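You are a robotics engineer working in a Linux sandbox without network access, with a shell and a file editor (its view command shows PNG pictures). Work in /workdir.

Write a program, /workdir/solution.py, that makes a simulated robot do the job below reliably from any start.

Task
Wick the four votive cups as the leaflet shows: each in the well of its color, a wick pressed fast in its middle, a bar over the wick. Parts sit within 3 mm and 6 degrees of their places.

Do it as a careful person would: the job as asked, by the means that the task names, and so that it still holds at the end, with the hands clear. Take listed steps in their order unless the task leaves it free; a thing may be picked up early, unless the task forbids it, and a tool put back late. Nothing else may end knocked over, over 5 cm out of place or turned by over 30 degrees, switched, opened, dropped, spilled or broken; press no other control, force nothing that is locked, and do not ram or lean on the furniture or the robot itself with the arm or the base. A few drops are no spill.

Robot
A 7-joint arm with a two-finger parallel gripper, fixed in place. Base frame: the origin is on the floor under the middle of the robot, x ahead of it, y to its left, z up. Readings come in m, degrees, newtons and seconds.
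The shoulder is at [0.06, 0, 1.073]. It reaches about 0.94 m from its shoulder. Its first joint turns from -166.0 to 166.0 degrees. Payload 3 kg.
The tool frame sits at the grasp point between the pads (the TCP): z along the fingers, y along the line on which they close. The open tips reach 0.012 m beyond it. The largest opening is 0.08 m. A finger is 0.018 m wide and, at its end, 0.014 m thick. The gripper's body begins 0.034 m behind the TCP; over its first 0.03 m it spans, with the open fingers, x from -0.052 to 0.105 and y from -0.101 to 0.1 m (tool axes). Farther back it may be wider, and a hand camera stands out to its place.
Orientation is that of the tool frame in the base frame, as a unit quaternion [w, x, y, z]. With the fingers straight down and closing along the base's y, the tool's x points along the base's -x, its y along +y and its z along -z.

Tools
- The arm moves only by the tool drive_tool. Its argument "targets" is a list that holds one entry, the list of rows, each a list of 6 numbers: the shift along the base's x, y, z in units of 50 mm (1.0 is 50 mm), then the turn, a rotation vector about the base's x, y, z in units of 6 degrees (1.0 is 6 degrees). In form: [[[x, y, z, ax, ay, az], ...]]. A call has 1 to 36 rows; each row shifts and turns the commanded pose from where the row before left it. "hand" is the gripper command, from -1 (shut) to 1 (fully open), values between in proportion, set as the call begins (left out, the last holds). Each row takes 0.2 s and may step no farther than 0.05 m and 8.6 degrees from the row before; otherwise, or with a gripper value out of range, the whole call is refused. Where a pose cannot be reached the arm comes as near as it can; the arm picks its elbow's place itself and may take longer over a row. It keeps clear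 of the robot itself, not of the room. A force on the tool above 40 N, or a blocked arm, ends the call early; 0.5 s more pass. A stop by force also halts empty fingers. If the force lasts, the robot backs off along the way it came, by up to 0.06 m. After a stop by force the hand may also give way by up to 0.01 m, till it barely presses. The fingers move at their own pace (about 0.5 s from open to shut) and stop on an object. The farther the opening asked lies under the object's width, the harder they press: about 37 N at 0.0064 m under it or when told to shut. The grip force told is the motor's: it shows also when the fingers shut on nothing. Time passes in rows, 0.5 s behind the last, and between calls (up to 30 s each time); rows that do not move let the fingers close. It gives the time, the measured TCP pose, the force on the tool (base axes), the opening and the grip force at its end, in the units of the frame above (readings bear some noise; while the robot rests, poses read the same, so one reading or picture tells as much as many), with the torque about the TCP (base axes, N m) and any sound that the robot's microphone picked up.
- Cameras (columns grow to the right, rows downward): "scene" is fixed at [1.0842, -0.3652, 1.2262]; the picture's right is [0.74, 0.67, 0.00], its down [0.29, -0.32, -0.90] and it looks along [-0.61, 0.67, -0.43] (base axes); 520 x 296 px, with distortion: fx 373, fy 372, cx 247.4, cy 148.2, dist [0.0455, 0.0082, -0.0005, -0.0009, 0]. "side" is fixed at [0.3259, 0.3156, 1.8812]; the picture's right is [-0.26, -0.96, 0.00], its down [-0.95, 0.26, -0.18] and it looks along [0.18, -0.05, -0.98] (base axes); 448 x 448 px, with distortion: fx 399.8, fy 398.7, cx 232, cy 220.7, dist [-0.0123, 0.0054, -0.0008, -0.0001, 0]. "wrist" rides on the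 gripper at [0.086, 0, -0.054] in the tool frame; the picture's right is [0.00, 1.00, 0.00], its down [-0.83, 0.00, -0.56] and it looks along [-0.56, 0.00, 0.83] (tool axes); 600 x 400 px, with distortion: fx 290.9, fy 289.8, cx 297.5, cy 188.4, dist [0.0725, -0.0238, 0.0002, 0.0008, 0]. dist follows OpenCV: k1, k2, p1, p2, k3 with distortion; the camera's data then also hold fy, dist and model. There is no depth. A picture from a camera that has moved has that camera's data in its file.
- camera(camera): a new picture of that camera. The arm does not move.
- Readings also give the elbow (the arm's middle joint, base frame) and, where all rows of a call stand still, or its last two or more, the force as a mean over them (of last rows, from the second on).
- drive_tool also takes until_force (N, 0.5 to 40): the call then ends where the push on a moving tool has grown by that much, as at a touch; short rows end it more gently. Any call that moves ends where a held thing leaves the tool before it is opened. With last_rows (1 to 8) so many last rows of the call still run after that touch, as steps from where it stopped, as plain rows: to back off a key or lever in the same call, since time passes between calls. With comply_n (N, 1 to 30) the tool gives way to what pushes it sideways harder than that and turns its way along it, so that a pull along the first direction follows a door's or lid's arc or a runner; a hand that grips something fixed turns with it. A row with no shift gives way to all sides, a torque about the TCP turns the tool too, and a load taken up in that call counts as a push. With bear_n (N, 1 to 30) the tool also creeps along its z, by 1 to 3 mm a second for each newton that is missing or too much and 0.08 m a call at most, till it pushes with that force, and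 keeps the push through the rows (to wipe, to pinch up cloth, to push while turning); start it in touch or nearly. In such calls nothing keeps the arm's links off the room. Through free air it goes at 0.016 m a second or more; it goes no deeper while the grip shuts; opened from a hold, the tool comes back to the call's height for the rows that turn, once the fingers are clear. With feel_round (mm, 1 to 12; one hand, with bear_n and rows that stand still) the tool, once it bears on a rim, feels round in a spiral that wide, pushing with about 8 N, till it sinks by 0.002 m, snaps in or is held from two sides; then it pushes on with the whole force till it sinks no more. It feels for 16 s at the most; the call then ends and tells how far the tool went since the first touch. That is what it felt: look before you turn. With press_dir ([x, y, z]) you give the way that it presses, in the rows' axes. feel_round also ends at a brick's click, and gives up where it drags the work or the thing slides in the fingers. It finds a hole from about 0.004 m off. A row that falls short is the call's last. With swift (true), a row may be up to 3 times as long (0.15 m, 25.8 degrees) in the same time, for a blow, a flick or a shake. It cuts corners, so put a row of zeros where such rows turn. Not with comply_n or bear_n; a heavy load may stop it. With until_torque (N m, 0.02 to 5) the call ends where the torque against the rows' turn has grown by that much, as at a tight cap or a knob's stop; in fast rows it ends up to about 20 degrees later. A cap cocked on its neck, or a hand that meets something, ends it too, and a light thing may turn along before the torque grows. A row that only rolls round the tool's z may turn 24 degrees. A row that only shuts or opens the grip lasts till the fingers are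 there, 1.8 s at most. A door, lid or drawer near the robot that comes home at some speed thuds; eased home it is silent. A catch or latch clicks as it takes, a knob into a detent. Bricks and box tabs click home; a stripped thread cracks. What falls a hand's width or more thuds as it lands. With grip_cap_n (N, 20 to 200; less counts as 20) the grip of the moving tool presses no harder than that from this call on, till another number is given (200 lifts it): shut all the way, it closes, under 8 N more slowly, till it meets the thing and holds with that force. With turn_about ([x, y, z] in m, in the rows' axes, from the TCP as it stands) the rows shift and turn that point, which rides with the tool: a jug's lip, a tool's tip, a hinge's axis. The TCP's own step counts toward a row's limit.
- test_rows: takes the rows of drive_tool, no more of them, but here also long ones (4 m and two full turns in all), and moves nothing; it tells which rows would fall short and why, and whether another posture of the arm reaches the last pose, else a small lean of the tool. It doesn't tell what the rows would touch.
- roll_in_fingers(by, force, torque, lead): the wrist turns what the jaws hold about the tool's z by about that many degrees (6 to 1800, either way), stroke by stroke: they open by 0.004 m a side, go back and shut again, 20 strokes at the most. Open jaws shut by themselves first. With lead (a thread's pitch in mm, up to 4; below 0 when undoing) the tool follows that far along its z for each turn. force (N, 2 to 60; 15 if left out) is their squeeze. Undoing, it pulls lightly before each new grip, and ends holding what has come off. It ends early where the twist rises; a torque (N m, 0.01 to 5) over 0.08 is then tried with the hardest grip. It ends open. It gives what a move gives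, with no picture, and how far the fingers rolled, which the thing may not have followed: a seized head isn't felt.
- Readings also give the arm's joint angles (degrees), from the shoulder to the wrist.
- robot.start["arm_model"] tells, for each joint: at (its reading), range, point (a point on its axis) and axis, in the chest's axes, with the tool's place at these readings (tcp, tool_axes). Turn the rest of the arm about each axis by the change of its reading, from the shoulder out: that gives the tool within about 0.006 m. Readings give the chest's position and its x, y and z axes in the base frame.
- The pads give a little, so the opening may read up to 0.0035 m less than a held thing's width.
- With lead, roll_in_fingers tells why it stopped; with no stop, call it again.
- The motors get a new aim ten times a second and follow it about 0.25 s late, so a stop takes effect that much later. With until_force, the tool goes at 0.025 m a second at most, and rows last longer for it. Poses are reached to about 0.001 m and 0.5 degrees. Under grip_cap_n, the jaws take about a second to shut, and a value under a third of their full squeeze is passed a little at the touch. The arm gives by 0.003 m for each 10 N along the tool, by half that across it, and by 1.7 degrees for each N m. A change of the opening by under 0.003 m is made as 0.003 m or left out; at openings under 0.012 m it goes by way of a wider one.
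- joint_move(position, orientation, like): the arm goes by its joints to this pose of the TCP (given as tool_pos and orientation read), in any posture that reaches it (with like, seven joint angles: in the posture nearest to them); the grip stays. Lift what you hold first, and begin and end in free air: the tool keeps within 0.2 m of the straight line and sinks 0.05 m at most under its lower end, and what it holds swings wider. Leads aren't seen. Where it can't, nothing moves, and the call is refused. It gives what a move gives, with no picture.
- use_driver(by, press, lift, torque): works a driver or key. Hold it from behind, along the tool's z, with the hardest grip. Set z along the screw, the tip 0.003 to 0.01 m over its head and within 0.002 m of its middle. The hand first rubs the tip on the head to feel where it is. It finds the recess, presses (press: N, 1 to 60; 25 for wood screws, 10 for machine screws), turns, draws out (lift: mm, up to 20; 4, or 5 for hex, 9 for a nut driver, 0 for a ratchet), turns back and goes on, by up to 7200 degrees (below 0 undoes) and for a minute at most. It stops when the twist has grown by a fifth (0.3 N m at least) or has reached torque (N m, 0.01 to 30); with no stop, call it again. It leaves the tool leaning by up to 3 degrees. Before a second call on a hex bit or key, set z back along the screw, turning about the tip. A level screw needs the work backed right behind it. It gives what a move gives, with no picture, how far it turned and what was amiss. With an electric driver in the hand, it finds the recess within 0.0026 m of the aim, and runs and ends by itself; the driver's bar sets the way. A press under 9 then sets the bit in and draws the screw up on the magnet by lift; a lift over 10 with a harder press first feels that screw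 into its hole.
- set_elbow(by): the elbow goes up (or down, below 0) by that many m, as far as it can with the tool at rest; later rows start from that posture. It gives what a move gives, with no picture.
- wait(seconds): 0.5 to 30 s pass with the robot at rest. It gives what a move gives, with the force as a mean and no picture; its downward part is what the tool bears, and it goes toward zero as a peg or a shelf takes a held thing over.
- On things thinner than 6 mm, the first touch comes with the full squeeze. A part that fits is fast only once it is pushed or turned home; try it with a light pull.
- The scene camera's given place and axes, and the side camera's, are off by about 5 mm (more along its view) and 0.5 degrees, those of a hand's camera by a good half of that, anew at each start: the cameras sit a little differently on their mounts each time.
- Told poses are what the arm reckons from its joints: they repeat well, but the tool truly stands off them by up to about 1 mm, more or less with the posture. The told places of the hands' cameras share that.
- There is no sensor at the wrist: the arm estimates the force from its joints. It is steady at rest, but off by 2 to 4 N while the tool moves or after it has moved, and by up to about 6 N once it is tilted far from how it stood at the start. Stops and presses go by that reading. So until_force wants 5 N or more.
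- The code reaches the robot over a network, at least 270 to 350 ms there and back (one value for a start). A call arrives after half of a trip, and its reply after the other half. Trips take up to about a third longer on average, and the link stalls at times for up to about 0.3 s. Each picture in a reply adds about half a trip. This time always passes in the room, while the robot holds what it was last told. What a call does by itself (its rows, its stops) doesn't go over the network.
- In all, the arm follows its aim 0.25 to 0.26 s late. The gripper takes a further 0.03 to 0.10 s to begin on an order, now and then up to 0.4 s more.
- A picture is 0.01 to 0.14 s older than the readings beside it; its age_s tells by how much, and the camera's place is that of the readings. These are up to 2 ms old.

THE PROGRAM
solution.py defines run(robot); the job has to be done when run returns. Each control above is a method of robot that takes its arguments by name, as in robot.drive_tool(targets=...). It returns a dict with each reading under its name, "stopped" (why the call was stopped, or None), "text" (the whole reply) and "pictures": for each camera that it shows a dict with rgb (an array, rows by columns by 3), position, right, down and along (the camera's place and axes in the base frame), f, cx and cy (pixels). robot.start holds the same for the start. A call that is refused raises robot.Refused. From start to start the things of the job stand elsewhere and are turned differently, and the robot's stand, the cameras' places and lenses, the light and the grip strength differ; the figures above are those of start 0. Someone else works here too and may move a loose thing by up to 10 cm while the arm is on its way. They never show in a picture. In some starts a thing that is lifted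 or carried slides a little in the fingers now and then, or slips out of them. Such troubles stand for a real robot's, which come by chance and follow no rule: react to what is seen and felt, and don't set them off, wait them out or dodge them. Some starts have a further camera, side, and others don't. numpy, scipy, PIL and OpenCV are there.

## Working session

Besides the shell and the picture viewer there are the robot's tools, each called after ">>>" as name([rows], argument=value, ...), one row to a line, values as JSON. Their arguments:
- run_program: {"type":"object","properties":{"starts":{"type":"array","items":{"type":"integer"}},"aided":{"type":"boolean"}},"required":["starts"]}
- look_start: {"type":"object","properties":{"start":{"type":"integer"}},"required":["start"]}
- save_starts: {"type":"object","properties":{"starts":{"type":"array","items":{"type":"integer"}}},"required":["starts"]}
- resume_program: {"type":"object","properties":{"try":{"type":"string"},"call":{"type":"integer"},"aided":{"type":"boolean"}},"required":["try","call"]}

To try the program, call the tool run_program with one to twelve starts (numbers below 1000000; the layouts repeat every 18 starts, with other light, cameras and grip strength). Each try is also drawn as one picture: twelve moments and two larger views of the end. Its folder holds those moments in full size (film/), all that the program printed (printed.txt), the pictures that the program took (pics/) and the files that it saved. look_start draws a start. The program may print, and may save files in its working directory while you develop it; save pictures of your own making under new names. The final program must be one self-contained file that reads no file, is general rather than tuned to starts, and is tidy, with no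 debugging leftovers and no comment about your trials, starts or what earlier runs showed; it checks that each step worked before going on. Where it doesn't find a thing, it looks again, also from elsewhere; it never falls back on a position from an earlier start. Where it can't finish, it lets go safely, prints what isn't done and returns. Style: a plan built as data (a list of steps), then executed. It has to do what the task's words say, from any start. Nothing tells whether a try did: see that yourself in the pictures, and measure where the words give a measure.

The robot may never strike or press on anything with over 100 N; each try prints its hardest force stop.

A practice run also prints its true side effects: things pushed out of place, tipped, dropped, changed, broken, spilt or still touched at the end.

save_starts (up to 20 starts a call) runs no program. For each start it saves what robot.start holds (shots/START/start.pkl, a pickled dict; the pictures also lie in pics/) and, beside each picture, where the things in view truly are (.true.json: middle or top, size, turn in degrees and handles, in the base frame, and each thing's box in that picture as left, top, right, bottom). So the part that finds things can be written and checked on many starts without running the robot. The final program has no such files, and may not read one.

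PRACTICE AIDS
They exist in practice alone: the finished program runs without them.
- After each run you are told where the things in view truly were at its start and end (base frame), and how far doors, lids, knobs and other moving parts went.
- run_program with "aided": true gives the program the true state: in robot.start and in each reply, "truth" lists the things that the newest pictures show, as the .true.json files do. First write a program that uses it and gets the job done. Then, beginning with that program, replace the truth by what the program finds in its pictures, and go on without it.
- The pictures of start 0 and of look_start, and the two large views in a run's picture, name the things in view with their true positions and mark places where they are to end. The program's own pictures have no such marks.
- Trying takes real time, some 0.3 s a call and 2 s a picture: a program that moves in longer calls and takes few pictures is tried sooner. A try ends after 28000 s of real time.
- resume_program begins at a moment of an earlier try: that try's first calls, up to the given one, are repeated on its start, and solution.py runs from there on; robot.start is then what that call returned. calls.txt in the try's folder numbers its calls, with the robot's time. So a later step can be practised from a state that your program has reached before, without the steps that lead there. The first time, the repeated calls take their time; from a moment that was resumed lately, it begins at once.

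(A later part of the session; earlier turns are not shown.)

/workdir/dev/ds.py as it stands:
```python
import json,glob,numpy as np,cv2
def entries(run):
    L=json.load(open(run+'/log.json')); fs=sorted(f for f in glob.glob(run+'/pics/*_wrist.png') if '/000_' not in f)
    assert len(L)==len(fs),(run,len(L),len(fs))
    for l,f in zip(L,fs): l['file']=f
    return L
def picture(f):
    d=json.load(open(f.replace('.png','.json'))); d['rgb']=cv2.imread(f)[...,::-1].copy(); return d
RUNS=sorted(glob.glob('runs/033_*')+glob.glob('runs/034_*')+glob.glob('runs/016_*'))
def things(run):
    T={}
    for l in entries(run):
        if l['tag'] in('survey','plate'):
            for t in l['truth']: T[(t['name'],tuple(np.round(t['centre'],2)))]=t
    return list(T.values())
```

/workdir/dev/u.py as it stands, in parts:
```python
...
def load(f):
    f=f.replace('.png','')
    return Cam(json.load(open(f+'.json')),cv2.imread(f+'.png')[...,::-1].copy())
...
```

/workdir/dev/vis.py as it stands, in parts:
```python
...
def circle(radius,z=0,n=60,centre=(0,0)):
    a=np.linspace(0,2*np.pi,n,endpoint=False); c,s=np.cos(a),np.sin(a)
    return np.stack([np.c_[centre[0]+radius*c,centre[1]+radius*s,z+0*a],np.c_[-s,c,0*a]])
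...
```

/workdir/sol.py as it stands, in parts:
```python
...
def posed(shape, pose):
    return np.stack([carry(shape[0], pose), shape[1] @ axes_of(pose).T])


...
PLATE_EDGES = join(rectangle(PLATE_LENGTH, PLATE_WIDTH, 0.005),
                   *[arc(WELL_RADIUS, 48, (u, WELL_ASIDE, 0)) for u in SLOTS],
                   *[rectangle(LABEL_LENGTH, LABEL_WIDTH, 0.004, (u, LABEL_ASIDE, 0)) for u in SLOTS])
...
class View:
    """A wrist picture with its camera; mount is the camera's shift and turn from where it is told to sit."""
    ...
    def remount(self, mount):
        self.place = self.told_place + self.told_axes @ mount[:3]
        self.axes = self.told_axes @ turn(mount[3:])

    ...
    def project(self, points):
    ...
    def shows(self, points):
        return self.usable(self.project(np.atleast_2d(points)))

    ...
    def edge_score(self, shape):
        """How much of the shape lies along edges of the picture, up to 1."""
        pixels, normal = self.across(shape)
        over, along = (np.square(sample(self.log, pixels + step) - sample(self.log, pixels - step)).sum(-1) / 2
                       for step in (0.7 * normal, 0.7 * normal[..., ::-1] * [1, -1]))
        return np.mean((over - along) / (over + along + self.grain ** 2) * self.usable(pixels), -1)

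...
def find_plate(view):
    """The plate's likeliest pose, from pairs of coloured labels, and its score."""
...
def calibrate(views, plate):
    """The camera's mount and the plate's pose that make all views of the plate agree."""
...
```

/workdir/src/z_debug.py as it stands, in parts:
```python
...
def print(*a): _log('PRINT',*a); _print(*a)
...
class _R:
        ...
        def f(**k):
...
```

>>> run_program(starts=[72,76,85,86,80,77], aided=true)

```text
start 72: the program ran to its end; ended at 966 s after 554 calls; force stops 1, the hardest at 40 N; side effects: none; picture: runs/037_start72/film.png
truly, at the start (base frame, m): pouring plate middle [0.602, 0.407, 0.75], turned 94.0 degrees; white votive cup middle [0.293, 0.68, 0.766], turned 23.0 degrees; votive wick middle [0.762, 0.277, 0.777], turned -44.0 degrees; centering bar middle [0.657, 0.154, 0.747], turned 17.0 degrees; green votive cup middle [0.422, 0.274, 0.766], turned -146.0 degrees; votive wick middle [0.798, 0.257, 0.777], turned -55.0 degrees; centering bar middle [0.862, 0.343, 0.747], turned 164.0 degrees; blue votive cup middle [0.44, 0.625, 0.766], turned -111.0 degrees; votive wick middle [0.838, 0.134, 0.777], turned -11.0 degrees; centering bar middle [0.725, 0.007, 0.747], turned 51.0 degrees; red votive cup middle [0.284, 0.474, 0.766], turned -29.0 degrees; votive wick middle [0.801, 0.091, 0.777], turned -57.0 degrees; centering bar middle [0.689, 0.107, 0.747], turned 54.0 degrees
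truly, at the end (base frame, m): pouring plate middle [0.602, 0.407, 0.75], turned 94.0 degrees; white votive cup middle [0.598, 0.277, 0.778], turned -49.0 degrees; votive wick middle [0.582, 0.535, 0.796], turned -52.0 degrees; centering bar middle [0.585, 0.449, 0.806], turned 4.0 degrees; green votive cup middle [0.592, 0.363, 0.778], turned -167.0 degrees; votive wick middle [0.585, 0.449, 0.795], turned -56.0 degrees; centering bar middle [0.582, 0.535, 0.806], turned -176.0 degrees; blue votive cup middle [0.586, 0.449, 0.778], turned -166.0 degrees; votive wick middle [0.598, 0.278, 0.795], turned 3.0 degrees; centering bar middle [0.599, 0.278, 0.806], turned 4.0 degrees; red votive cup middle [0.581, 0.534, 0.778], turned -86.0 degrees; votive wick middle [0.592, 0.363, 0.796], turned -55.0 degrees; centering bar middle [0.591, 0.363, 0.806], turned 6.0 degrees
truly, parts that move: blue mailer right inner wall turns from 90 (shut) to 0 (open) degrees: 0 at the start, 0 to 0 on the way, 0 at the end
All four cups are wicked.

start 76: the program ran to its end; ended at 23 s after 18 calls; force stops 0; side effects: none; picture: runs/037_start76/film.png
truly, at the start (base frame, m): pouring plate middle [0.012, 0.654, 0.75], turned 1.0 degrees; white votive cup middle [-0.153, 0.51, 0.766], turned 112.0 degrees; votive wick middle [0.274, 0.728, 0.777], turned 17.0 degrees; centering bar middle [0.361, 0.532, 0.747], turned 109.0 degrees; green votive cup middle [0.261, 0.593, 0.766], turned -113.0 degrees; votive wick middle [0.299, 0.528, 0.777], turned -14.0 degrees; centering bar middle [0.389, 0.724, 0.747], turned 25.0 degrees; blue votive cup middle [-0.056, 0.419, 0.766], turned 61.0 degrees; votive wick middle [0.439, 0.579, 0.777],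 turned 26.0 degrees; centering bar middle [0.433, 0.412, 0.747], turned 128.0 degrees; red votive cup middle [0.1, 0.507, 0.766], turned -19.0 degrees; votive wick middle [0.534, 0.517, 0.777], turned 75.0 degrees; centering bar middle [0.543, 0.405, 0.747], turned 93.0 degrees; sealed travel tin middle [-0.42, 0.49, 0.75], turned 0.0 degrees
truly, at the end (base frame, m): pouring plate middle [0.012, 0.654, 0.75], turned 1.0 degrees; white votive cup middle [-0.153, 0.51, 0.766], turned 112.0 degrees; votive wick middle [0.274, 0.728, 0.777], turned 17.0 degrees; centering bar middle [0.361, 0.532, 0.747], turned 109.0 degrees; green votive cup middle [0.261, 0.593, 0.766], turned -113.0 degrees; votive wick middle [0.299, 0.528, 0.777], turned -14.0 degrees; centering bar middle [0.389, 0.724, 0.747], turned 25.0 degrees; blue votive cup middle [-0.056, 0.419, 0.766], turned 61.0 degrees; votive wick middle [0.439, 0.579, 0.777], turned 26.0 degrees; centering bar middle [0.433, 0.412, 0.747], turned 128.0 degrees; red votive cup middle [0.1, 0.507, 0.766], turned -19.0 degrees; votive wick middle [0.534, 0.517, 0.777], turned 75.0 degrees; centering bar middle [0.543, 0.405, 0.747], turned 93.0 degrees; sealed travel tin middle [-0.42, 0.49, 0.75], turned 0.0 degrees; match pack middle [-0.42, 0.6, 0.748], turned 0.0 degrees; blue mailer right inner wall middle [-0.533, 0.5, 0.741], turned to 0.0 degrees (shut 90.0, open 0.0)
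truly, parts that move: blue mailer right inner wall turns from 90 (shut) to 0 (open) degrees: 0 at the start, 0 to 0 on the way, 0 at the end
survey of the table: it found no way there; nothing moved
survey of the table: it found no way there; nothing moved
survey of the table: it found no way there; nothing moved
survey of the table: it found no way there; nothing moved
withdrawal of the hand: it found no way there; nothing moved
withdrawal of the hand: it found no way there; nothing moved
withdrawal of the hand: it found no way there; nothing moved
withdrawal of the hand: it found no way there; nothing moved
Not done: survey of the table, white cup, green cup, blue cup, red cup, wick in the white cup, wick in the green cup, wick in the blue cup, wick in the red cup, bar on the white cup, bar on the green cup, bar on the blue cup, bar on the red cup, last look at the red cup, last look at the blue cup, last look at the green cup, last look at the white cup, withdrawal of the hand

start 85: the program ran to its end; ended at 856 s after 469 calls; force stops 0; side effects: none; picture: runs/037_start85/film.png
truly, at the start (base frame, m): pouring plate middle [0.431, 0.484, 0.75], turned 46.0 degrees; white votive cup middle [0.168, 0.582, 0.766], turned -126.0 degrees; votive wick middle [0.69, 0.404, 0.777], turned 168.0 degrees; centering bar middle [0.506, 0.363, 0.747], turned 65.0 degrees; green votive cup middle [0.248, 0.5, 0.766], turned -122.0 degrees; votive wick middle [0.739, 0.222, 0.777], turned -13.0 degrees; centering bar middle [0.743, 0.372, 0.747], turned -162.0 degrees; blue votive cup middle [0.381, 0.763, 0.766], turned 67.0 degrees; votive wick middle [0.631, 0.27, 0.777], turned -73.0 degrees; centering bar middle [0.625, 0.121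, 0.747], turned 78.0 degrees; red votive cup middle [0.286, 0.645, 0.766], turned -47.0 degrees; votive wick middle [0.722, 0.114, 0.777], turned -175.0 degrees; centering bar middle [0.773, 0.152, 0.747], turned 175.0 degrees
truly, at the end (base frame, m): pouring plate middle [0.431, 0.484, 0.75], turned 46.0 degrees; white votive cup middle [0.333, 0.4, 0.778], turned -66.0 degrees; votive wick middle [0.394, 0.461, 0.796], turned -104.0 degrees; centering bar middle [0.506, 0.363, 0.747], turned 65.0 degrees; green votive cup middle [0.393, 0.461, 0.778], turned 29.0 degrees; votive wick middle [0.727, 0.173, 0.745], turned -17.0 degrees; centering bar middle [0.393, 0.461, 0.806], turned -44.0 degrees; blue votive cup middle [0.452, 0.523, 0.778], turned -141.0 degrees; votive wick middle [0.333, 0.4, 0.795], turned 15.0 degrees; centering bar middle [0.451, 0.522, 0.806], turned 136.0 degrees; red votive cup middle [0.512, 0.585, 0.778], turned 13.0 degrees; votive wick middle [0.451, 0.523, 0.796], turned -45.0 degrees; centering bar middle [0.334, 0.4, 0.806], turned -44.0 degrees
truly, parts that move: blue mailer right inner wall turns from 90 (shut) to 0 (open) degrees: 0 at the start, 0 to 0 on the way, 0 at the end; blue mailer right front ear turns from 90 (shut) to 0 (open) degrees: -0 at the start, -0 to -0 on the way, -0 at the end
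wick in the red cup: the wick slipped out of the fingers
wick in the red cup: there is no wick that the hand can get at
wick in the red cup: there is no wick that the hand can get at
wick in the red cup: there is no wick that the hand can get at
Not done: wick in the red cup, bar on the red cup, last look at the red cup

start 86: the program ran to its end; ended at 751 s after 435 calls; force stops 0; side effects: none; picture: runs/037_start86/film.png
truly, at the start (base frame, m): pouring plate middle [0.314, 0.509, 0.75], turned -94.0 degrees; white votive cup middle [0.055, 0.381, 0.766], turned -141.0 degrees; votive wick middle [0.479, 0.561, 0.777], turned -14.0 degrees; centering bar middle [0.466, 0.478, 0.747], turned -43.0 degrees; green votive cup middle [0.126, 0.502, 0.766], turned -54.0 degrees; votive wick middle [0.518, 0.601, 0.777], turned -11.0 degrees; centering bar middle [0.593, 0.514, 0.747], turned 83.0 degrees; blue votive cup middle [-0.115, 0.622, 0.766], turned 120.0 degrees; votive wick middle [0.607, 0.696, 0.777], turned -14.0 degrees; centering bar middle [0.548, 0.409, 0.747], turned 85.0 degrees; red votive cup middle [-0.06, 0.371, 0.766], turned -66.0 degrees; votive wick middle [0.718, 0.456, 0.777], turned 4.0 degrees; centering bar middle [0.639, 0.372, 0.747], turned 51.0 degrees
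truly, at the end (base frame, m): pouring plate middle [0.314, 0.509, 0.75], turned -94.0 degrees; white votive cup middle [0.335, 0.637, 0.778], turned 125.0 degrees; votive wick middle [0.334, 0.636, 0.795], turned -65.0 degrees; centering bar middle [0.317, 0.379, 0.806], turned 176.0 degrees; green votive cup middle [0.329, 0.551, 0.778], turned -132.0 degrees; votive wick middle [0.328, 0.551, 0.795], turned -64.0 degrees; centering bar middle [0.328, 0.551, 0.806], turned -5.0 degrees; blue votive cup middle [0.322, 0.465, 0.778], turned 10.0 degrees; votive wick middle [0.318, 0.38, 0.796], turned -124.0 degrees; centering bar middle [0.322, 0.465, 0.806], turned -4.0 degrees; red votive cup middle [0.316, 0.38, 0.778], turned -175.0 degrees; votive wick middle [0.322, 0.465, 0.796], turned 56.0 degrees; centering bar middle [0.334, 0.636, 0.806], turned -5.0 degrees
truly, parts that move: blue mailer right inner wall turns from 90 (shut) to 0 (open) degrees: 0 at the start, 0 to 0 on the way, 0 at the end
All four cups are wicked.

start 80: the program ran to its end; ended at 2931 s after 1646 calls; force stops 0; side effects: none; picture: runs/037_start80/film.png
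truly, at the start (base frame, m): pouring plate middle [0.07, 0.605, 0.75], turned 32.0 degrees; white votive cup middle [-0.237, 0.749, 0.766], turned 43.0 degrees; votive wick middle [0.256, 0.78, 0.777], turned -15.0 degrees; centering bar middle [0.282, 0.592, 0.747], turned 105.0 degrees; green votive cup middle [-0.187, 0.563, 0.766], turned -122.0 degrees; votive wick middle [0.312, 0.759, 0.777], turned -26.0 degrees; centering bar middle [0.319, 0.481, 0.747], turned 119.0 degrees; blue votive cup middle [-0.305, 0.489, 0.766], turned 6.0 degrees; votive wick middle [0.389, 0.803, 0.777], turned -4.0 degrees; centering bar middle [0.366, 0.565, 0.747], turned -38.0 degrees; red votive cup middle [-0.272, 0.654, 0.766], turned 6.0 degrees; votive wick middle [0.365, 0.705, 0.777], turned -20.0 degrees; centering bar middle [0.463, 0.595, 0.747], turned -104.0 degrees
truly, at the end (base frame, m): pouring plate middle [0.069, 0.604, 0.75], turned 32.0 degrees; white votive cup middle [-0.161, 0.687, 0.766], turned 95.0 degrees; votive wick middle [0.171, 0.682, 0.796], turned 61.0 degrees; centering bar middle [0.282, 0.592, 0.747], turned 105.0 degrees; green votive cup middle [0.026, 0.592, 0.778], turned -120.0 degrees; votive wick middle [0.098, 0.636, 0.795], turned 2.0 degrees; centering bar middle [0.319, 0.481, 0.747], turned 119.0 degrees; blue votive cup middle [0.099, 0.637, 0.778], turned 2.0 degrees; votive wick middle [0.389, 0.803, 0.777], turned -4.0 degrees; centering bar middle [0.366, 0.565, 0.747], turned -38.0 degrees; red votive cup middle [0.172, 0.682, 0.778], turned 9.0 degrees; votive wick middle [0.025, 0.591, 0.795], turned 61.0 degrees; centering bar middle [0.17, 0.681, 0.806], turned -58.0 degrees
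truly, parts that move: blue mailer right inner wall turns from 90 (shut) to 0 (open) degrees: 0 at the start, 0 to 0 on the way, 0 at the end
white cup: the cup does not sit right in the fingers
white cup: the cup does not sit right in the fingers
white cup: the cup does not sit right in the fingers
white cup: the cup does not sit right in the fingers
green cup: the cup does not sit right in the fingers
The wick in the blue cup is pressed home, but did not stand the trial pull.
The wick in the red cup is pressed home, but did not stand the trial pull.
bar on the green cup: the bar does not go down onto the cup
bar on the green cup: the bar does not go down onto the cup
bar on the green cup: the bar does not go down onto the cup
bar on the green cup: the green cup does not show in its well
bar on the blue cup: the bar does not sit right in the fingers
bar on the blue cup: the bar does not go down onto the cup
bar on the blue cup: the blue cup does not show in its well
bar on the blue cup: the blue cup does not show in its well
bar on the red cup: the bar does not go down onto the cup
bar on the red cup: the red cup does not show in its well
Not done: white cup, wick in the white cup, bar on the white cup, bar on the green cup, bar on the blue cup, last look at the blue cup, last look at the green cup, last look at the white cup

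start 77: the program ran to its end; ended at 229 s after 137 calls; force stops 0; side effects: none; picture: runs/037_start77/film.png
truly, at the start (base frame, m): pouring plate middle [0.165, 0.588, 0.75], turned -165.0 degrees; white votive cup middle [-0.24, 0.633, 0.766], turned 113.0 degrees; votive wick middle [0.309, 0.722, 0.777], turned -15.0 degrees; centering bar middle [0.415, 0.501, 0.747], turned 90.0 degrees; green votive cup middle [-0.125, 0.729, 0.766], turned -5.0 degrees; votive wick middle [0.408, 0.68, 0.777], turned 7.0 degrees; centering bar middle [0.473, 0.764, 0.747], turned -55.0 degrees; blue votive cup middle [-0.301, 0.519, 0.766], turned 59.0 degrees; votive wick middle [0.408, 0.642, 0.777], turned -3.0 degrees; centering bar middle [0.468, 0.554, 0.747], turned -66.0 degrees; red votive cup middle [-0.085, 0.543, 0.766], turned -170.0 degrees; votive wick middle [0.456, 0.656, 0.777], turned -35.0 degrees; centering bar middle [0.518, 0.459, 0.747], turned 110.0 degrees
truly, at the end (base frame, m): pouring plate middle [0.165, 0.588, 0.75], turned -165.0 degrees; white votive cup middle [0.293, 0.61, 0.778], turned 98.0 degrees; votive wick middle [0.309, 0.722, 0.777], turned -15.0 degrees; centering bar middle [0.415, 0.501, 0.747], turned 90.0 degrees; green votive cup middle [0.211, 0.588, 0.778], turned 8.0 degrees; votive wick middle [0.408, 0.68, 0.777], turned 7.0 degrees; centering bar middle [0.473, 0.764, 0.747], turned -55.0 degrees; blue votive cup middle [0.127, 0.566, 0.778], turned 44.0 degrees; votive wick middle [0.408, 0.642, 0.777], turned -3.0 degrees; centering bar middle [0.468, 0.554, 0.747], turned -66.0 degrees; red votive cup middle [-0.112, 0.467, 0.768], turned 157.0 degrees; votive wick middle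 [0.456, 0.656, 0.777], turned -35.0 degrees; centering bar middle [0.518, 0.459, 0.747], turned 110.0 degrees; sealed travel tin middle [-0.42, 0.54, 0.75], turned 0.0 degrees; match pack middle [-0.42, 0.65, 0.748], turned 0.0 degrees; blue mailer right inner wall middle [-0.533, 0.55, 0.741], turned to 0.0 degrees (shut 90.0, open 0.0)
truly, parts that move: blue mailer right inner wall turns from 90 (shut) to 0 (open) degrees: 0 at the start, 0 to 0 on the way, 0 at the end
red cup: the cup slipped out of the fingers
red cup: it found no way there; nothing moved
red cup: it found no way there; nothing moved
red cup: it found no way there; nothing moved
wick in the white cup: it found no way there; nothing moved
wick in the white cup: it found no way there; nothing moved
wick in the white cup: it found no way there; nothing moved
wick in the white cup: it found no way there; nothing moved
wick in the green cup: it found no way there; nothing moved
wick in the green cup: it found no way there; nothing moved
wick in the green cup: it found no way there; nothing moved
wick in the green cup: it found no way there; nothing moved
wick in the blue cup: it found no way there; nothing moved
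wick in the blue cup: it found no way there; nothing moved
wick in the blue cup: it found no way there; nothing moved
wick in the blue cup: it found no way there; nothing moved
withdrawal of the hand: it found no way there; nothing moved
withdrawal of the hand: it found no way there; nothing moved
withdrawal of the hand: it found no way there; nothing moved
withdrawal of the hand: it found no way there; nothing moved
Not done: red cup, wick in the white cup, wick in the green cup, wick in the blue cup, wick in the red cup, bar on the white cup, bar on the green cup, bar on the blue cup, bar on the red cup, last look at the red cup, last look at the blue cup, last look at the green cup, last look at the white cup, withdrawal of the hand
```

```bash
cd /workdir && head -12 runs/037_start76/out.txt | cut -c1-260; cat runs/037_start76/calls.txt | cut -c1-200 | head -22; echo; tail -n +1 runs/037_start77/out.txt | grep -n -A25 "seat_cup red" | cut -c1-230 | head -50
```

```text
   0.0 #0 > survey
  19.1 #10 PRINT survey of the table: it found no way there; nothing moved
  19.1 #10 > survey
  19.1 #10 PRINT survey of the table: it found no way there; nothing moved
  19.1 #10 > survey
  19.1 #10 PRINT survey of the table: it found no way there; nothing moved
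  19.1 #10 > survey
  19.1 #10 PRINT survey of the table: it found no way there; nothing moved
  19.1 #10 PRINT withdrawal of the hand: it found no way there; nothing moved
  19.1 #10 PRINT withdrawal of the hand: it found no way there; nothing moved
  19.1 #10 PRINT withdrawal of the hand: it found no way there; nothing moved
  19.1 #10 PRINT withdrawal of the hand: it found no way there; nothing moved
1 4.5 s drive_tool
2 4.9 s camera
3 7.6 s drive_tool
4 7.9 s camera
5 10.7 s drive_tool
6 11.0 s camera
7 13.7 s drive_tool
8 14.2 s camera
9 19.1 s drive_tool
10 19.4 s camera

72: 177.6 #93 > seat_cup red
73- 177.6 #93   > approach <cup red [-0.0864  0.5433  0.792   0.    ] s0.90 m0> <g 105 t0 a0 w0.056>
74- 181.0 #95     m cup q0.89 d [-0.2  0.2 -0.1  0.   0.1 -0.1] tool [ 0.2 -1.1 88.5] err [-1.4 -0.2 -0.1] tilt 0
75- 183.8 #97     m cup q0.88 d [ 0.1  0.  -0.1  0.   0.2  0.1] tool [ 0.6 -0.2 23.1] err [-1.3 -0.2 -0.1] tilt 0
76- 189.1 #100     m cup q0.71 d [-0.   0.  -0.3  0.  -0.1  0.1] tool [  0.3  -0.8 -12. ] err [-1.3 -0.2 -0.3] tilt 0
77- 189.1 #100   < approach -> True
78- 192.7 #102   = pick_up <cup red [-0.0863  0.5428  0.792   0.    ] s0.94 m0> <g 105 t0 a0 w0.056> -> True
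79- 194.7 #103   STOP stopped in row 7: the held thing left the tool; the commanded pose is now the measured one ['heard: thud', 'stopped in row 7: the held thing left the tool; the commanded pose is now the measured one'] [-0.028
80- 194.7 #103 PRINT red cup: the cup slipped out of the fingers
81: 196.4 #104 > seat_cup red
82- 196.4 #104   > search [-0.028   0.5465  0.9255]
83- 219.8 #118 PRINT red cup: it found no way there; nothing moved
84: 219.8 #118 > seat_cup red
85- 219.8 #118   > search [-0.2374  0.4255  1.0506]
86- 219.8 #118 PRINT red cup: it found no way there; nothing moved
87: 219.8 #118 > seat_cup red
88- 219.8 #118   > search [-0.2374  0.4255  1.0506]
89- 219.8 #118 PRINT red cup: it found no way there; nothing moved
90- 219.8 #118 > fix_wick white
91- 219.8 #118   > approach <wick  [0.3085 0.7216 0.74   0.    ] s0.90 m0> <g 75 t0 a0 w0.0024>
92- 219.8 #118 PRINT wick in the white cup: it found no way there; nothing moved
93- 219.8 #118 > fix_wick white
94- 219.8 #118   > approach <wick  [0.3085 0.7216 0.74   0.    ] s0.90 m0> <g 75 t0 a0 w0.0024>
95- 219.8 #118 PRINT wick in the white cup: it found no way there; nothing moved
96- 219.8 #118 > fix_wick white
97- 219.8 #118   > approach <wick  [0.3085 0.7216 0.74   0.    ] s0.90 m0> <g 75 t0 a0 w0.0024>
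98- 219.8 #118 PRINT wick in the white cup: it found no way there; nothing moved
99- 219.8 #118 > fix_wick white
100- 219.8 #118   > approach <wick  [0.3085 0.7216 0.74   0.    ] s0.90 m0> <g 75 t0 a0 w0.0024>
101- 219.8 #118 PRINT wick in the white cup: it found no way there; nothing moved
102- 219.8 #118 > fix_wick green
103- 219.8 #118   > approach <wick  [0.3085 0.7216 0.74   0.    ] s0.90 m0> <g 75 t0 a0 w0.0024>
104- 219.8 #118 PRINT wick in the green cup: it found no way there; nothing moved
105- 219.8 #118 > fix_wick green
106- 219.8 #118   > approach <wick  [0.3085 0.7216 0.74   0.    ] s0.90 m0> <g 75 t0 a0 w0.0024>
107- 219.8 #118 PRINT wick in the green cup: it found no way there; nothing moved
108- 219.8 #118 > fix_wick green
109- 219.8 #118   > approach <wick  [0.3085 0.7216 0.74   0.    ] s0.90 m0> <g 75 t0 a0 w0.0024>
110- 219.8 #118 PRINT wick in the green cup: it found no way there; nothing moved
111- 219.8 #118 > fix_wick green
112- 219.8 #118   > approach <wick  [0.3085 0.7216 0.74   0.    ] s0.90 m0> <g 75 t0 a0 w0.0024>
```

```bash
cd /workdir && grep -A60 "fix_wick red" runs/037_start85/out.txt | cut -c1-230 | head -40; grep STOP runs/037_start72/out.txt | cut -c1-300
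```

```text
 479.7 #254 > fix_wick red
 479.7 #254   > approach <wick  [0.7384 0.2217 0.74   0.    ] s0.89 m0> <g 15 t0 a0 w0.0024>
 485.6 #256     m wick q0.99 d [-0.1  0.3 -0.   0.   0.   0. ] tool [  0.2  -2.  167.7] err [-0.4 -0.  -0. ] tilt 0
 488.6 #258     m wick q0.99 d [-0.1  0.3  0.   0.  -0.  -0. ] tool [  0.2  -0.5 101.5] err [-0.5  0.3  0. ] tilt 0
 494.0 #261     m wick q0.95 d [ 0.2  0.2  0.   0.  -0.  -0. ] tool [-0.1 -0.9 66.9] err [-0.3  0.4  0. ] tilt 0
 494.0 #261   < approach -> True
 497.9 #263   = pick_up <wick  [0.7387 0.2224 0.74   0.    ] s0.94 m0> <g 15 t0 a0 w0.0024> -> True
 499.8 #264   STOP stopped in row 6: the held thing left the tool; the commanded pose is now the measured one ['stopped in row 6: the held thing left the tool; the commanded pose is now the measured one'] [0.7302, 0.2516, 0.9253] 
 499.8 #264 PRINT wick in the red cup: the wick slipped out of the fingers
 501.5 #265 > fix_wick red
 501.5 #265   > search [0.73   0.2518 0.9251]
 565.2 #301 PRINT wick in the red cup: there is no wick that the hand can get at
 565.2 #301 > fix_wick red
 565.2 #301   > search [-0.1858  0.5909  1.0003]
 624.6 #337 PRINT wick in the red cup: there is no wick that the hand can get at
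 624.6 #337 > fix_wick red
 624.6 #337   > search [ 0.695  -0.0837  0.9999]
 627.4 #339     stock + <bar  [ 0.9201 -0.4447  0.754  48.    ] s0.68 m0> -
 680.2 #370     = regroup -> None
 686.3 #374 PRINT wick in the red cup: there is no wick that the hand can get at
 686.3 #374 > lay_bar white
 686.3 #374   > approach <bar  [  0.7729   0.1526   0.754  174.    ] s0.95 m0> <g 180 t0 a0 w0.016>
 695.1 #376     m bar q0.99 d [ 0.  -0.3 -0.   0.6  0.   0. ] tool [  0.1  -0.7 105.3] err [-0.1  0.7 -0. ] tilt 0
 698.3 #378     m bar q0.97 d [-0.2  0.1  0.1  0.1  0.   0. ] tool [-0.2 -0.5 40.5] err [-0.3  0.8  0.1] tilt 0
 703.7 #381     m bar q0.99 d [ 0.1  0.2  0.2 -0.   0.   0. ] tool [-0.6 -0.9  5.9] err [-0.2  0.9  0.2] tilt 0
 703.7 #381   < approach -> True
 707.5 #383   = pick_up <bar  [  0.7728   0.1529   0.754  174.7196] s0.95 m0> <g 180 t0 a0 w0.016> -> True
 714.2 #385   m plate q0.95 d [0.1 0.1 0.  0.  0.  0. ] tool  err [0.1 0.3 0.3] tilt 0
 714.2 #385   > wick_offset white
 716.6 #387     m rim q0.94 d [-0.4  0.1  0.2  0.   0.1  0.1] tool [ 0.3 39.8 67.8] err [-0.   0.6  0.2] tilt 0
 719.2 #389     m rim q0.99 d [-0.3  0.2  0.3  0.   0.1  0.1] tool [  0.6 -40.1  68.2] err [0.1 0.6 0.3] tilt 0
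 719.2 #389   < wick_offset -> [ 0.0011 -0.0002  0.    ]
 722.7 #391   > line_up  0.0005
 722.7 #392     m bar q0.98 d [-1.4  1.5 -1.5 -0.  -0.2  1.1] tool [-1.6  0.2  7.3] err [-0.2  0.9 -0.8] tilt 2
 722.7 #392     m bar q0.71 d [-0.2  0.4 -0.4 -0.1  0.   0.8] tool [0.  0.2 6.1] err [ 1.  -0.2  0.3] tilt 2
 722.7 #392     m bar q0.98 d [-1.   1.2 -1.1 -0.  -0.2 -1.2] tool [-1.1  0.2  6.9] err [ 0.2  0.6 -0.4] tilt 2
 722.7 #392     m rim q0.95 d [ 0.  -0.1  0.4  0.   0.1  0.1] tool [ 0.  -0.8 57.1] err [0.4 0.3 0.4] tilt 0
 724.7 #394     m bar q0.96 d [-1.6  1.4 -1.4  0.1 -0.1  0. ] tool [-1.4  0.3  7.2] err [-0.3 -0.2  0.2] tilt 1
 724.7 #394     m bar q0.96 d [-1.8  1.6 -1.5  0.1 -0.1  2.4] tool [-1.6  0.3  7.3] err [-0.5 -0.   0.1] tilt 1
 724.7 #394     m bar q0.84 d [-0.   0.   0.2  0.6  0.1 -1.4] tool [0.6 0.2 5.6] err [ 1.3 -1.6  1.8] tilt 1
 124.3 #61   STOP stopped in row 9: the force on the tool changed by as much as was asked; the commanded pose now lies on the row's line, as far along as the tool got [] [0.5922, 0.3631, 0.7924] [0.3, -0.2, 1.3] 0.0558 [41.4, 40.0, -7.4, 104.6, 7.8, 35.7, 25.2]
 515.0 #291     STOP stopped in row 1: the force on the tool passed its limit at 40 N (the readings are from after the stop); the commanded pose is now the measured one [] [0.5863, 0.45, 0.8248] [0.2, 0.9, 1.1] 0.002 [44.9, 43.2, -5.0, 92.2, 4.7, 44.9, 34.0]
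```

```bash
cd /workdir && python3 - <<'EOF'
import json
for r in ('037_start76','037_start77','037_start85'):
    L=json.load(open(f'runs/{r}/log.json'))
    print(r)
    for l in (L[-8:] if r!='037_start85' else [l for l in L if 355<l['n']<378]): print(l['n'],l['tool_pos'],l['joint angles'])
EOF
grep -B14 -A12 "#291" runs/037_start72/out.txt | cut -c1-200; grep -c press_and_pull runs/037_start*/out.txt
```

```text
037_start76
2 [-0.1053, 0.5343, 1.0598] [82.0, 18.4, 28.9, 95.6, -7.3, 90.3, 5.7]
4 [0.0886, 0.5591, 1.06] [71.6, 17.3, 17.6, 95.4, -4.0, 90.2, 3.1]
6 [0.2778, 0.5159, 1.0592] [58.8, 16.6, 9.5, 95.8, -2.1, 89.7, 1.8]
8 [0.4263, 0.4234, 1.0599] [47.5, 16.6, 2.0, 95.4, -0.8, 90.1, 0.3]
10 [-0.2292, 0.4798, 1.0603] [92.2, 19.3, 33.5, 95.3, -8.7, 90.6, 6.8]
037_start77
100 [-0.0863, 0.543, 0.7797] [92.0, 32.4, 11.9, 122.8, -15.3, 26.1, 11.0]
106 [0.0145, 0.5181, 1.0505] [78.6, 10.0, 17.4, 106.5, -2.4, 85.6, 1.9]
108 [0.0047, 0.6371, 0.9996] [80.0, 25.2, 17.6, 94.1, -7.5, 70.0, 4.8]
110 [-0.1174, 0.4888, 1.0501] [85.2, 11.1, 26.7, 106.1, -4.3, 86.3, 3.5]
112 [-0.1584, 0.6017, 1.0002] [90.9, 25.8, 22.5, 94.2, -9.7, 70.0, 6.1]
114 [0.1501, 0.5124, 1.0503] [68.6, 10.2, 12.2, 106.2, -1.7, 86.1, 1.4]
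116 [0.171, 0.6303, 0.999] [72.0, 24.4, 9.4, 94.5, -4.2, 69.3, 2.9]
118 [-0.2374, 0.4255, 1.0506] [93.1, 11.4, 34.1, 106.6, -5.1, 86.0, 4.1]
037_start85
357 [0.4491, 0.5081, 0.9996] [52.3, 24.1, 0.3, 94.5, -0.2, 69.3, 0.2]
359 [0.2584, 0.4809, 1.0502] [59.3, 9.9, 8.7, 106.3, -1.2, 85.9, 1.0]
361 [0.305, 0.5917, 0.9994] [59.8, 24.8, 9.1, 93.8, -3.9, 70.1, 2.5]
363 [0.1273, 0.5156, 1.0506] [65.8, 10.1, 17.8, 106.5, -2.5, 85.8, 1.9]
365 [0.1431, 0.6345, 0.9996] [70.4, 25.0, 14.4, 94.1, -6.4, 70.1, 3.9]
367 [-0.008, 0.5155, 1.0505] [75.7, 10.3, 23.2, 106.7, -3.2, 85.5, 3.2]
369 [-0.1398, 0.4798, 1.0498] [83.3, 11.3, 31.5, 106.5, -5.0, 85.9, 3.8]
372 [-0.0237, 0.6343, 0.9993] [100.6, 24.3, -3.6, 94.2, 1.5, 69.6, -0.8]
374 [-0.1857, 0.5913, 1.0004] [108.3, 24.4, 5.1, 94.0, -2.3, 69.8, 1.4]
376 [0.773, 0.1527, 0.8592] [34.5, 51.0, -30.3, 80.0, 28.0, 56.4, 4.1]
 488.6 #274     m wick q0.86 d [ 0.1  0.1  0.   0.   0.2 -0.1] tool [ -0.7  -0.1 102.5] err [-0.3  1.   0. ] tilt 0
 493.9 #277     m wick q0.86 d [ 0.  -0.2  0.   0.   0.2 -0.1] tool [-1.  -0.2 67. ] err [-0.2  0.8  0. ] tilt 0
 493.9 #277   < approach -> True
 497.7 #279   = pick_up <wick  [0.7978 0.2578 0.74   0.    ] s0.91 m0> <g 345 t0 a0 w0.0024> -> True
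 501.4 #281   m plate q0.94 d [-0.1  0.4 -0.1  0.   0.   0. ] tool [-12.5 -42.8 130.3] err [-0.7  0.9  0.2] tilt 0
 501.4 #281   > line_up  0.0012
 501.4 #282     m wick q0.71 d [ 3.9  0.3 -4.9  0.  -0.  -0.1] tool [-4.1 -0.1 72. ] err [ 3.1  1.  -4.5] tilt 0
 501.4 #282     m rim q0.85 d [-0.8 -0.4  0.4  0.  -0.  -0. ] tool [ 0.4 -0.3 86.1] err [-0.4  0.5  0.4] tilt 0
 504.1 #284     m wick q0.64 d [ 2.2  0.1 -2.6  0.  -0.  -0.1] tool [-2.6 -0.1 69.6] err [ 1.2  0.2 -2.4] tilt 0
 504.1 #284     m rim q0.85 d [-0.7 -0.9  0.4  0.   0.  -0. ] tool [-4.  -0.3 85.8] err [-0.4  0.   0.4] tilt 0
 506.0 #286     m wick q0.70 d [ 2.  -0.  -1.8  0.  -0.2 -0.1] tool [-2.4 -0.2 69.2] err [ 1.4 -0.2 -2. ] tilt 0
 506.0 #286     m rim q0.85 d [-0.7 -0.8  0.4  0.  -0.  -0. ] tool [-2.6  0.2 85.8] err [-0.4  0.1  0.4] tilt 0
 506.0 #286   < line_up -> [ 0.5854  0.4488  0.821   0.     -0.164  -0.1298]
 512.6 #289   > press_and_pull blue 0.0020
 515.0 #291     STOP stopped in row 1: the force on the tool passed its limit at 40 N (the readings are from after the stop); the commanded pose is now the measured one [] [0.5863, 0.45, 0.8248] [0.2,
 515.0 #292     m rim q0.96 d [-0.4 -0.5  0.1  0.  -0.2  0.1] tool [ 0.1 -0.6 21.1] err [-0.   0.4  0.1] tilt 0
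 522.2 #295     m rim q0.88 d [-0.6 -0.4  0.4  0.  -0.1  0.1] tool [ 0.2 -0.6 23.9] err [-0.3  0.5  0.4] tilt 0
 525.1 #297     m rim q0.93 d [-0.7 -0.4  0.1  0.  -0.2  0.1] tool [ 0.3 -0.6 27.2] err [-0.3  0.5  0.1] tilt 0
 531.1 #300   < press_and_pull -> False
 531.1 #300   > press_and_pull blue 0.0025
 534.3 #303     m rim q0.94 d [-0.2  0.1  0.2  0.  -0.1  0. ] tool [ 0.  -0.  21.5] err [-0.8  1.   0.2] tilt 0
 542.0 #306     m rim q0.93 d [-0.8 -0.6  0.1  0.  -0.1  0.1] tool [ 0.   0.  23.6] err [-0.5  0.3  0.1] tilt 0
 544.9 #308     m rim q0.93 d [-0.8 -0.4  0.   0.  -0.1  0.1] tool [-0.3 -0.7 26.7] err [-0.4  0.5  0. ] tilt 0
 550.9 #311   < press_and_pull -> False
 550.9 #311   > press_and_pull blue 0.0015
 553.9 #314     m rim q0.95 d [-0.7 -0.2  0.4  0.  -0.1  0.1] tool [ 0.  -0.6 20.9] err [-0.3  0.7  0.4] tilt 0
 560.2 #317     m rim q0.96 d [-0.6 -0.3 -0.   0.  -0.1  0.1] tool [-0.2 -0.3 22.6] err [-0.2  0.6 -0. ] tilt 0
runs/037_start72/out.txt:40
runs/037_start76/out.txt:0
runs/037_start77/out.txt:0
runs/037_start80/out.txt:190
runs/037_start85/out.txt:14
runs/037_start86/out.txt:16
```

```bash
cd /workdir && head -40 runs/037_start80/out.txt | cut -c1-200; grep -n "held cup" runs/037_start80/out.txt | cut -c1-200
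```

```text
   0.0 #0 > survey
  20.6 #11   = regroup -> None
  40.7 #19   calibrate 8 ([ 0.001  -0.0011  0.0041 -0.547  -0.6158 -0.4042],[ 0.0659  0.6022  0.76   32.1566  0.      0.    ],0.6343)
  40.7 #19   stock + <wick  [0.2493 0.778  0.74   0.    ] s0.78 m0> <bar  [  0.3152   0.4804   0.754  120.    ] s0.90 m0> <bar  [  0.277    0.5913   0.754  106.    ] s0.90 m0> <bar  [ 0.4577  0.5952  
  40.7 #19   stock + <wick  [0.3068 0.7585 0.74   0.    ] s0.82 m0> <wick  [0.3833 0.8011 0.74   0.    ] s0.77 m0> <wick  [0.3612 0.7052 0.74   0.    ] s0.81 m0> -
  40.7 #19   stock + <cup green [-0.1908  0.558   0.792   0.    ] s0.91 m0> <cup red [-0.2752  0.6483  0.792   0.    ] s0.89 m0> -
  40.7 #19   stock + <cup white [-0.2397  0.746   0.792   0.    ] s0.92 m0> <cup blue [-0.3063  0.4845  0.792   0.    ] s0.90 m0> -
  40.7 #19   > search [0.0613 0.5582 0.9316]
  40.7 #19 > seat_cup white
  40.7 #19   > approach <cup white [-0.2397  0.746   0.792   0.    ] s0.92 m0> <g 240 t-10 a0 w0.056>
  50.2 #21     = regroup -> None
  56.4 #23     m cup q0.87 d [ 0.3 -0.  -0.1  0.  -0.1  0.1] tool [ 7.4  4.4 89.2] err [ 4.   0.2 -0.1] tilt 0
  59.3 #25     m cup q0.83 d [ 0.6 -0.2 -0.2  0.  -0.1  0.3] tool [ 2.9  0.7 23.7] err [ 4.6 -0.1 -0.2] tilt 0
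  64.7 #28     m cup q0.89 d [ 0.1 -0.1 -0.5  0.  -0.1  0.3] tool [  3.4   0.3 -11.5] err [ 4.7 -0.2 -0.5] tilt 0
  64.7 #28   < approach -> True
  68.4 #30   = pick_up <cup white [-0.2323  0.7488  0.792   0.    ] s0.95 m0> <g 240 t-10 a0 w0.056> -> True
  68.4 #30   > set_down
  68.4 #30     = free_spot -> <cup white [-0.1625  0.6848  0.792  56.6781] s0.90 m0>
  80.2 #34   > approach <cup white [-0.1625  0.6848  0.792   0.    ] s0.90 m0> <g 135 t0 a0 w0.056>
  87.9 #36     = regroup -> None
  90.8 #38     m cup q0.89 d [ 0.   0.2 -0.4  0.   0.1 -0.1] tool [ 2.5  2.8 88.3] err [ 0.  -4.9 -0.4] tilt 0
  93.8 #40     m cup q0.84 d [-0.4 -0.8 -0.6  0.   0.3 -0. ] tool [ 0.8  0.2 23.7] err [-0.4 -5.7 -0.6] tilt 0
  99.2 #43     m cup q0.57 d [ 0.1 -0.6 -0.2  0.   0.   0.1] tool [  0.2   0.3 -11.1] err [-0.3 -6.3 -0.2] tilt 0
  99.2 #43   < approach -> True
 103.1 #45   = pick_up <cup white [-0.1633  0.6787  0.792   0.    ] s0.94 m0> <g 135 t0 a0 w0.056> -> True
 106.6 #47   m plate q0.86 d [ 2.  -0.9 -0.3 -0.1  0.   0. ] tool  err [-2.1 -3.8 -0.3] tilt 0
 109.3 #48   > line_up  0.0008
 109.3 #49     m held cup q0.36 d [-2.   2.4 -3.7  0.   0.7  0.1] tool [-3.2 -0.1 -8.3] err [ 0.3 -0.7 -3.2] tilt 1
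 112.2 #50     > set_down
 112.2 #50       = free_spot -> <cup white [-0.1625  0.6848  0.792  -0.2103] s0.90 m0>
 122.5 #54 PRINT white cup: the cup does not sit right in the fingers
 124.3 #55 > seat_cup white
 124.3 #55   > approach <cup white [-0.1625  0.6848  0.792   0.    ] s0.90 m0> <g 105 t0 a0 w0.056>
 127.1 #57     m cup q0.96 d [ 0.   0.6 -0.5  0.   0.2 -0.1] tool [-0.5  4.2 88.7] err [-2.3 -4.7 -0.5] tilt 0
 130.0 #59     m cup q0.78 d [-0.6  0.  -0.9  0.   0.2 -0. ] tool [-0.6  0.  23.4] err [-2.9 -4.6 -0.9] tilt 0
 135.6 #62     m cup q0.60 d [-0.  -0.4 -0.   0.  -0.1 -0. ] tool [  0.2  -0.5 -11.5] err [-2.9 -5.  -0. ] tilt 0
 135.6 #62   < approach -> True
 139.3 #64   = pick_up <cup white [-0.1679  0.683   0.792   0.    ] s0.91 m0> <g 105 t0 a0 w0.056> -> True
 142.8 #66   m plate q0.85 d [-0.1  0.3 -0.1  0.   0.   0. ] tool  err [-2.2 -3.4 -0.4] tilt 0
 145.4 #67   > line_up  0.0008
28: 109.3 #49     m held cup q0.36 d [-2.   2.4 -3.7  0.   0.7  0.1] tool [-3.2 -0.1 -8.3] err [ 0.3 -0.7 -3.2] tilt 1
41: 145.4 #68     m held cup q0.36 d [-1.  -0.2 -2.7  0.   0.2 -0.1] tool [-0.2  0.4 -9.4] err [ 0.6 -3.  -2.2] tilt 0
54: 180.3 #87     m held cup q0.42 d [-2.4  1.7 -4.3  0.  -0.1 -0.5] tool [-2.5  0.4 -7.8] err [-0.4 -1.2 -4. ] tilt 0
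56: 182.2 #89     m held cup q0.38 d [-1.5  0.8 -3.2  0.   0.5 -0.3] tool [-1.4  0.1 -8.9] err [-0.1 -2.1 -2.6] tilt 0
76: 229.5 #115     m held cup q0.39 d [-1.4  0.  -0.4  0.   0.2 -0.3] tool [ -0.8   0.6 -11.3] err [ 0.2 -2.4 -1.6] tilt 1
89: 266.4 #134     m held cup q0.37 d [-1.6  0.4 -2.9  0.   0.1 -0.4] tool [-1.2  0.5 -8.9] err [-0.1 -2.3 -2.8] tilt 0
102: 301.4 #153     m held cup q0.48 d [-0.7 -0.8 -0.7  0.  -0.   0.7] tool [  0.3   0.8 -11.4] err [ 0.6 -3.5 -1.4] tilt 1
104: 303.4 #155     m held cup q0.43 d [-1.3  0.6 -1.7  0.  -0.4 -0.2] tool [ -1.1   0.3 -10.2] err [-0.2 -1.4 -2.9] tilt 1
106: 305.3 #157     m held cup q0.47 d [-0.8 -1.  -0.8  0.   0.2  0.1] tool [  0.5   0.8 -11.2] err [ 0.3 -3.  -1.9] tilt 1
125: 343.0 #176     m held cup q0.42 d [-0.8 -0.5  0.2  0.   0.7 -0.1] tool [  0.1   0.7 -12.1] err [ 0.6 -3.5 -1. ] tilt 1
141: 378.0 #195     m held cup q0.43 d [-1.1 -0.6 -0.8  0.   0.1  0. ] tool [ -0.1   0.8 -11.2] err [ 0.3 -3.5 -1.6] tilt 0
143: 380.0 #197     m held cup q0.42 d [-1.7  0.5 -1.3  0.  -0.1 -0.2] tool [ -1.5   0.3 -10.4] err [-0.4 -2.6 -1.2] tilt 0
145: 382.1 #199     m held cup q0.40 d [-1.7  0.7 -1.5  0.  -0.  -0.3] tool [ -1.3   0.4 -10.5] err [ 0.4 -1.9 -1.7] tilt 0
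```

```bash
cd /workdir && cat > dev/t12.py <<'EOF'
import sys,time; sys.path[:0]=['dev','.']
from ds import *; from sol import *
np.set_printoptions(precision=3,suppress=True,linewidth=200)
r=sys.argv[1]; N=int(sys.argv[2])
E=[l for l in entries(r) if l['n']<=N]; V=[View(picture(l['file']),np.zeros(6),l['opening']) for l in E]
for l,v in zip(E,V):
    p,s=find_plate(v); 
    print(l['n'],l['tool_pos'],l['joint angles'],p,round(s,2),picture(l['file']).get('age_s'))
pl,s=max((find_plate(v) for v in V[:-4]),key=lambda f:f[1])
use=[v for v in V if v.shows(posed(PLATE_EDGES,pl)[0]).mean()>0.5]
m,p,q=calibrate(use,pl); print(m*[1e3,1e3,1e3,1,1,1],p,q)
ims=[]
for l,v in zip(E,V):
    v.remount(m); im=cv2.imread(l['file'])
    for x in v.project(posed(PLATE_EDGES,p)[0]): cv2.circle(im,tuple(int(round(a)) for a in x),0,(0,0,255),-1)
    print(l['n'],v in use,round(float(v.edge_score(posed(PLATE_EDGES,p))),2)); ims.append(im)
ims=ims[-6:]
cv2.imwrite('dev/o.png',np.vstack([np.hstack(ims[i:i+2]) for i in (0,2,4)]))
EOF
python3 dev/t12.py runs/037_start80 19
```

```text
2 [0.407, 0.4395, 1.0597] [46.3, 16.8, 6.2, 95.3, -1.5, 90.2, 1.1] [ 0.055  0.608  0.76  31.371  0.     0.   ] 0.29 0.043
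4 [0.2354, 0.5319, 1.0607] [57.3, 17.2, 16.5, 95.3, -3.9, 90.2, 3.1] [ 0.061  0.602  0.76  31.635  0.     0.   ] 0.64 0.016
6 [0.0427, 0.56, 1.0601] [68.5, 18.2, 26.7, 95.5, -6.5, 90.1, 5.1] [ 0.063  0.599  0.76  31.76   0.     0.   ] 0.78 0.045
8 [0.3173, 0.4978, 1.0605] [52.7, 16.9, 11.3, 95.3, -2.6, 90.1, 1.8] [ 0.058  0.605  0.76  31.471  0.     0.   ] 0.53 0.042
10 [-0.192, 0.5004, 1.0598] [86.0, 19.8, 35.6, 95.3, -9.5, 90.7, 7.6] [ 0.068  0.598  0.76  32.043  0.     0.   ] 0.54 0.043
13 [0.0625, 0.5594, 0.9335] [91.2, 8.2, -1.8, 138.6, -5.4, 13.1, -170.3] [ 0.075  0.607  0.76  31.626  0.     0.   ] 0.65 0.032
15 [0.063, 0.5597, 0.9324] [110.9, 14.4, -17.3, 123.0, -21.4, 46.9, -70.5] [ 0.073  0.599  0.76  31.912  0.     0.   ] 0.69 0.03
17 [0.0641, 0.5586, 0.9325] [110.9, 24.2, -23.5, 106.4, 9.1, 71.9, -6.5] [ 0.064  0.601  0.76  31.752  0.     0.   ] 0.62 0.021
19 [0.0613, 0.5582, 0.9316] [115.6, 16.3, -31.5, 121.8, 36.8, 52.5, 60.2] [ 0.065  0.609  0.76  31.902  0.     0.   ] 0.56 0.028
[ 0.987 -1.095  4.074 -0.547 -0.616 -0.404] [ 0.066  0.602  0.76  32.157  0.     0.   ] 0.6342680359672849
2 False 0.27
4 True 0.76
6 True 0.81
8 True 0.59
10 True 0.51
13 True 0.45
15 True 0.11
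17 True 0.72
19 True 0.09
```

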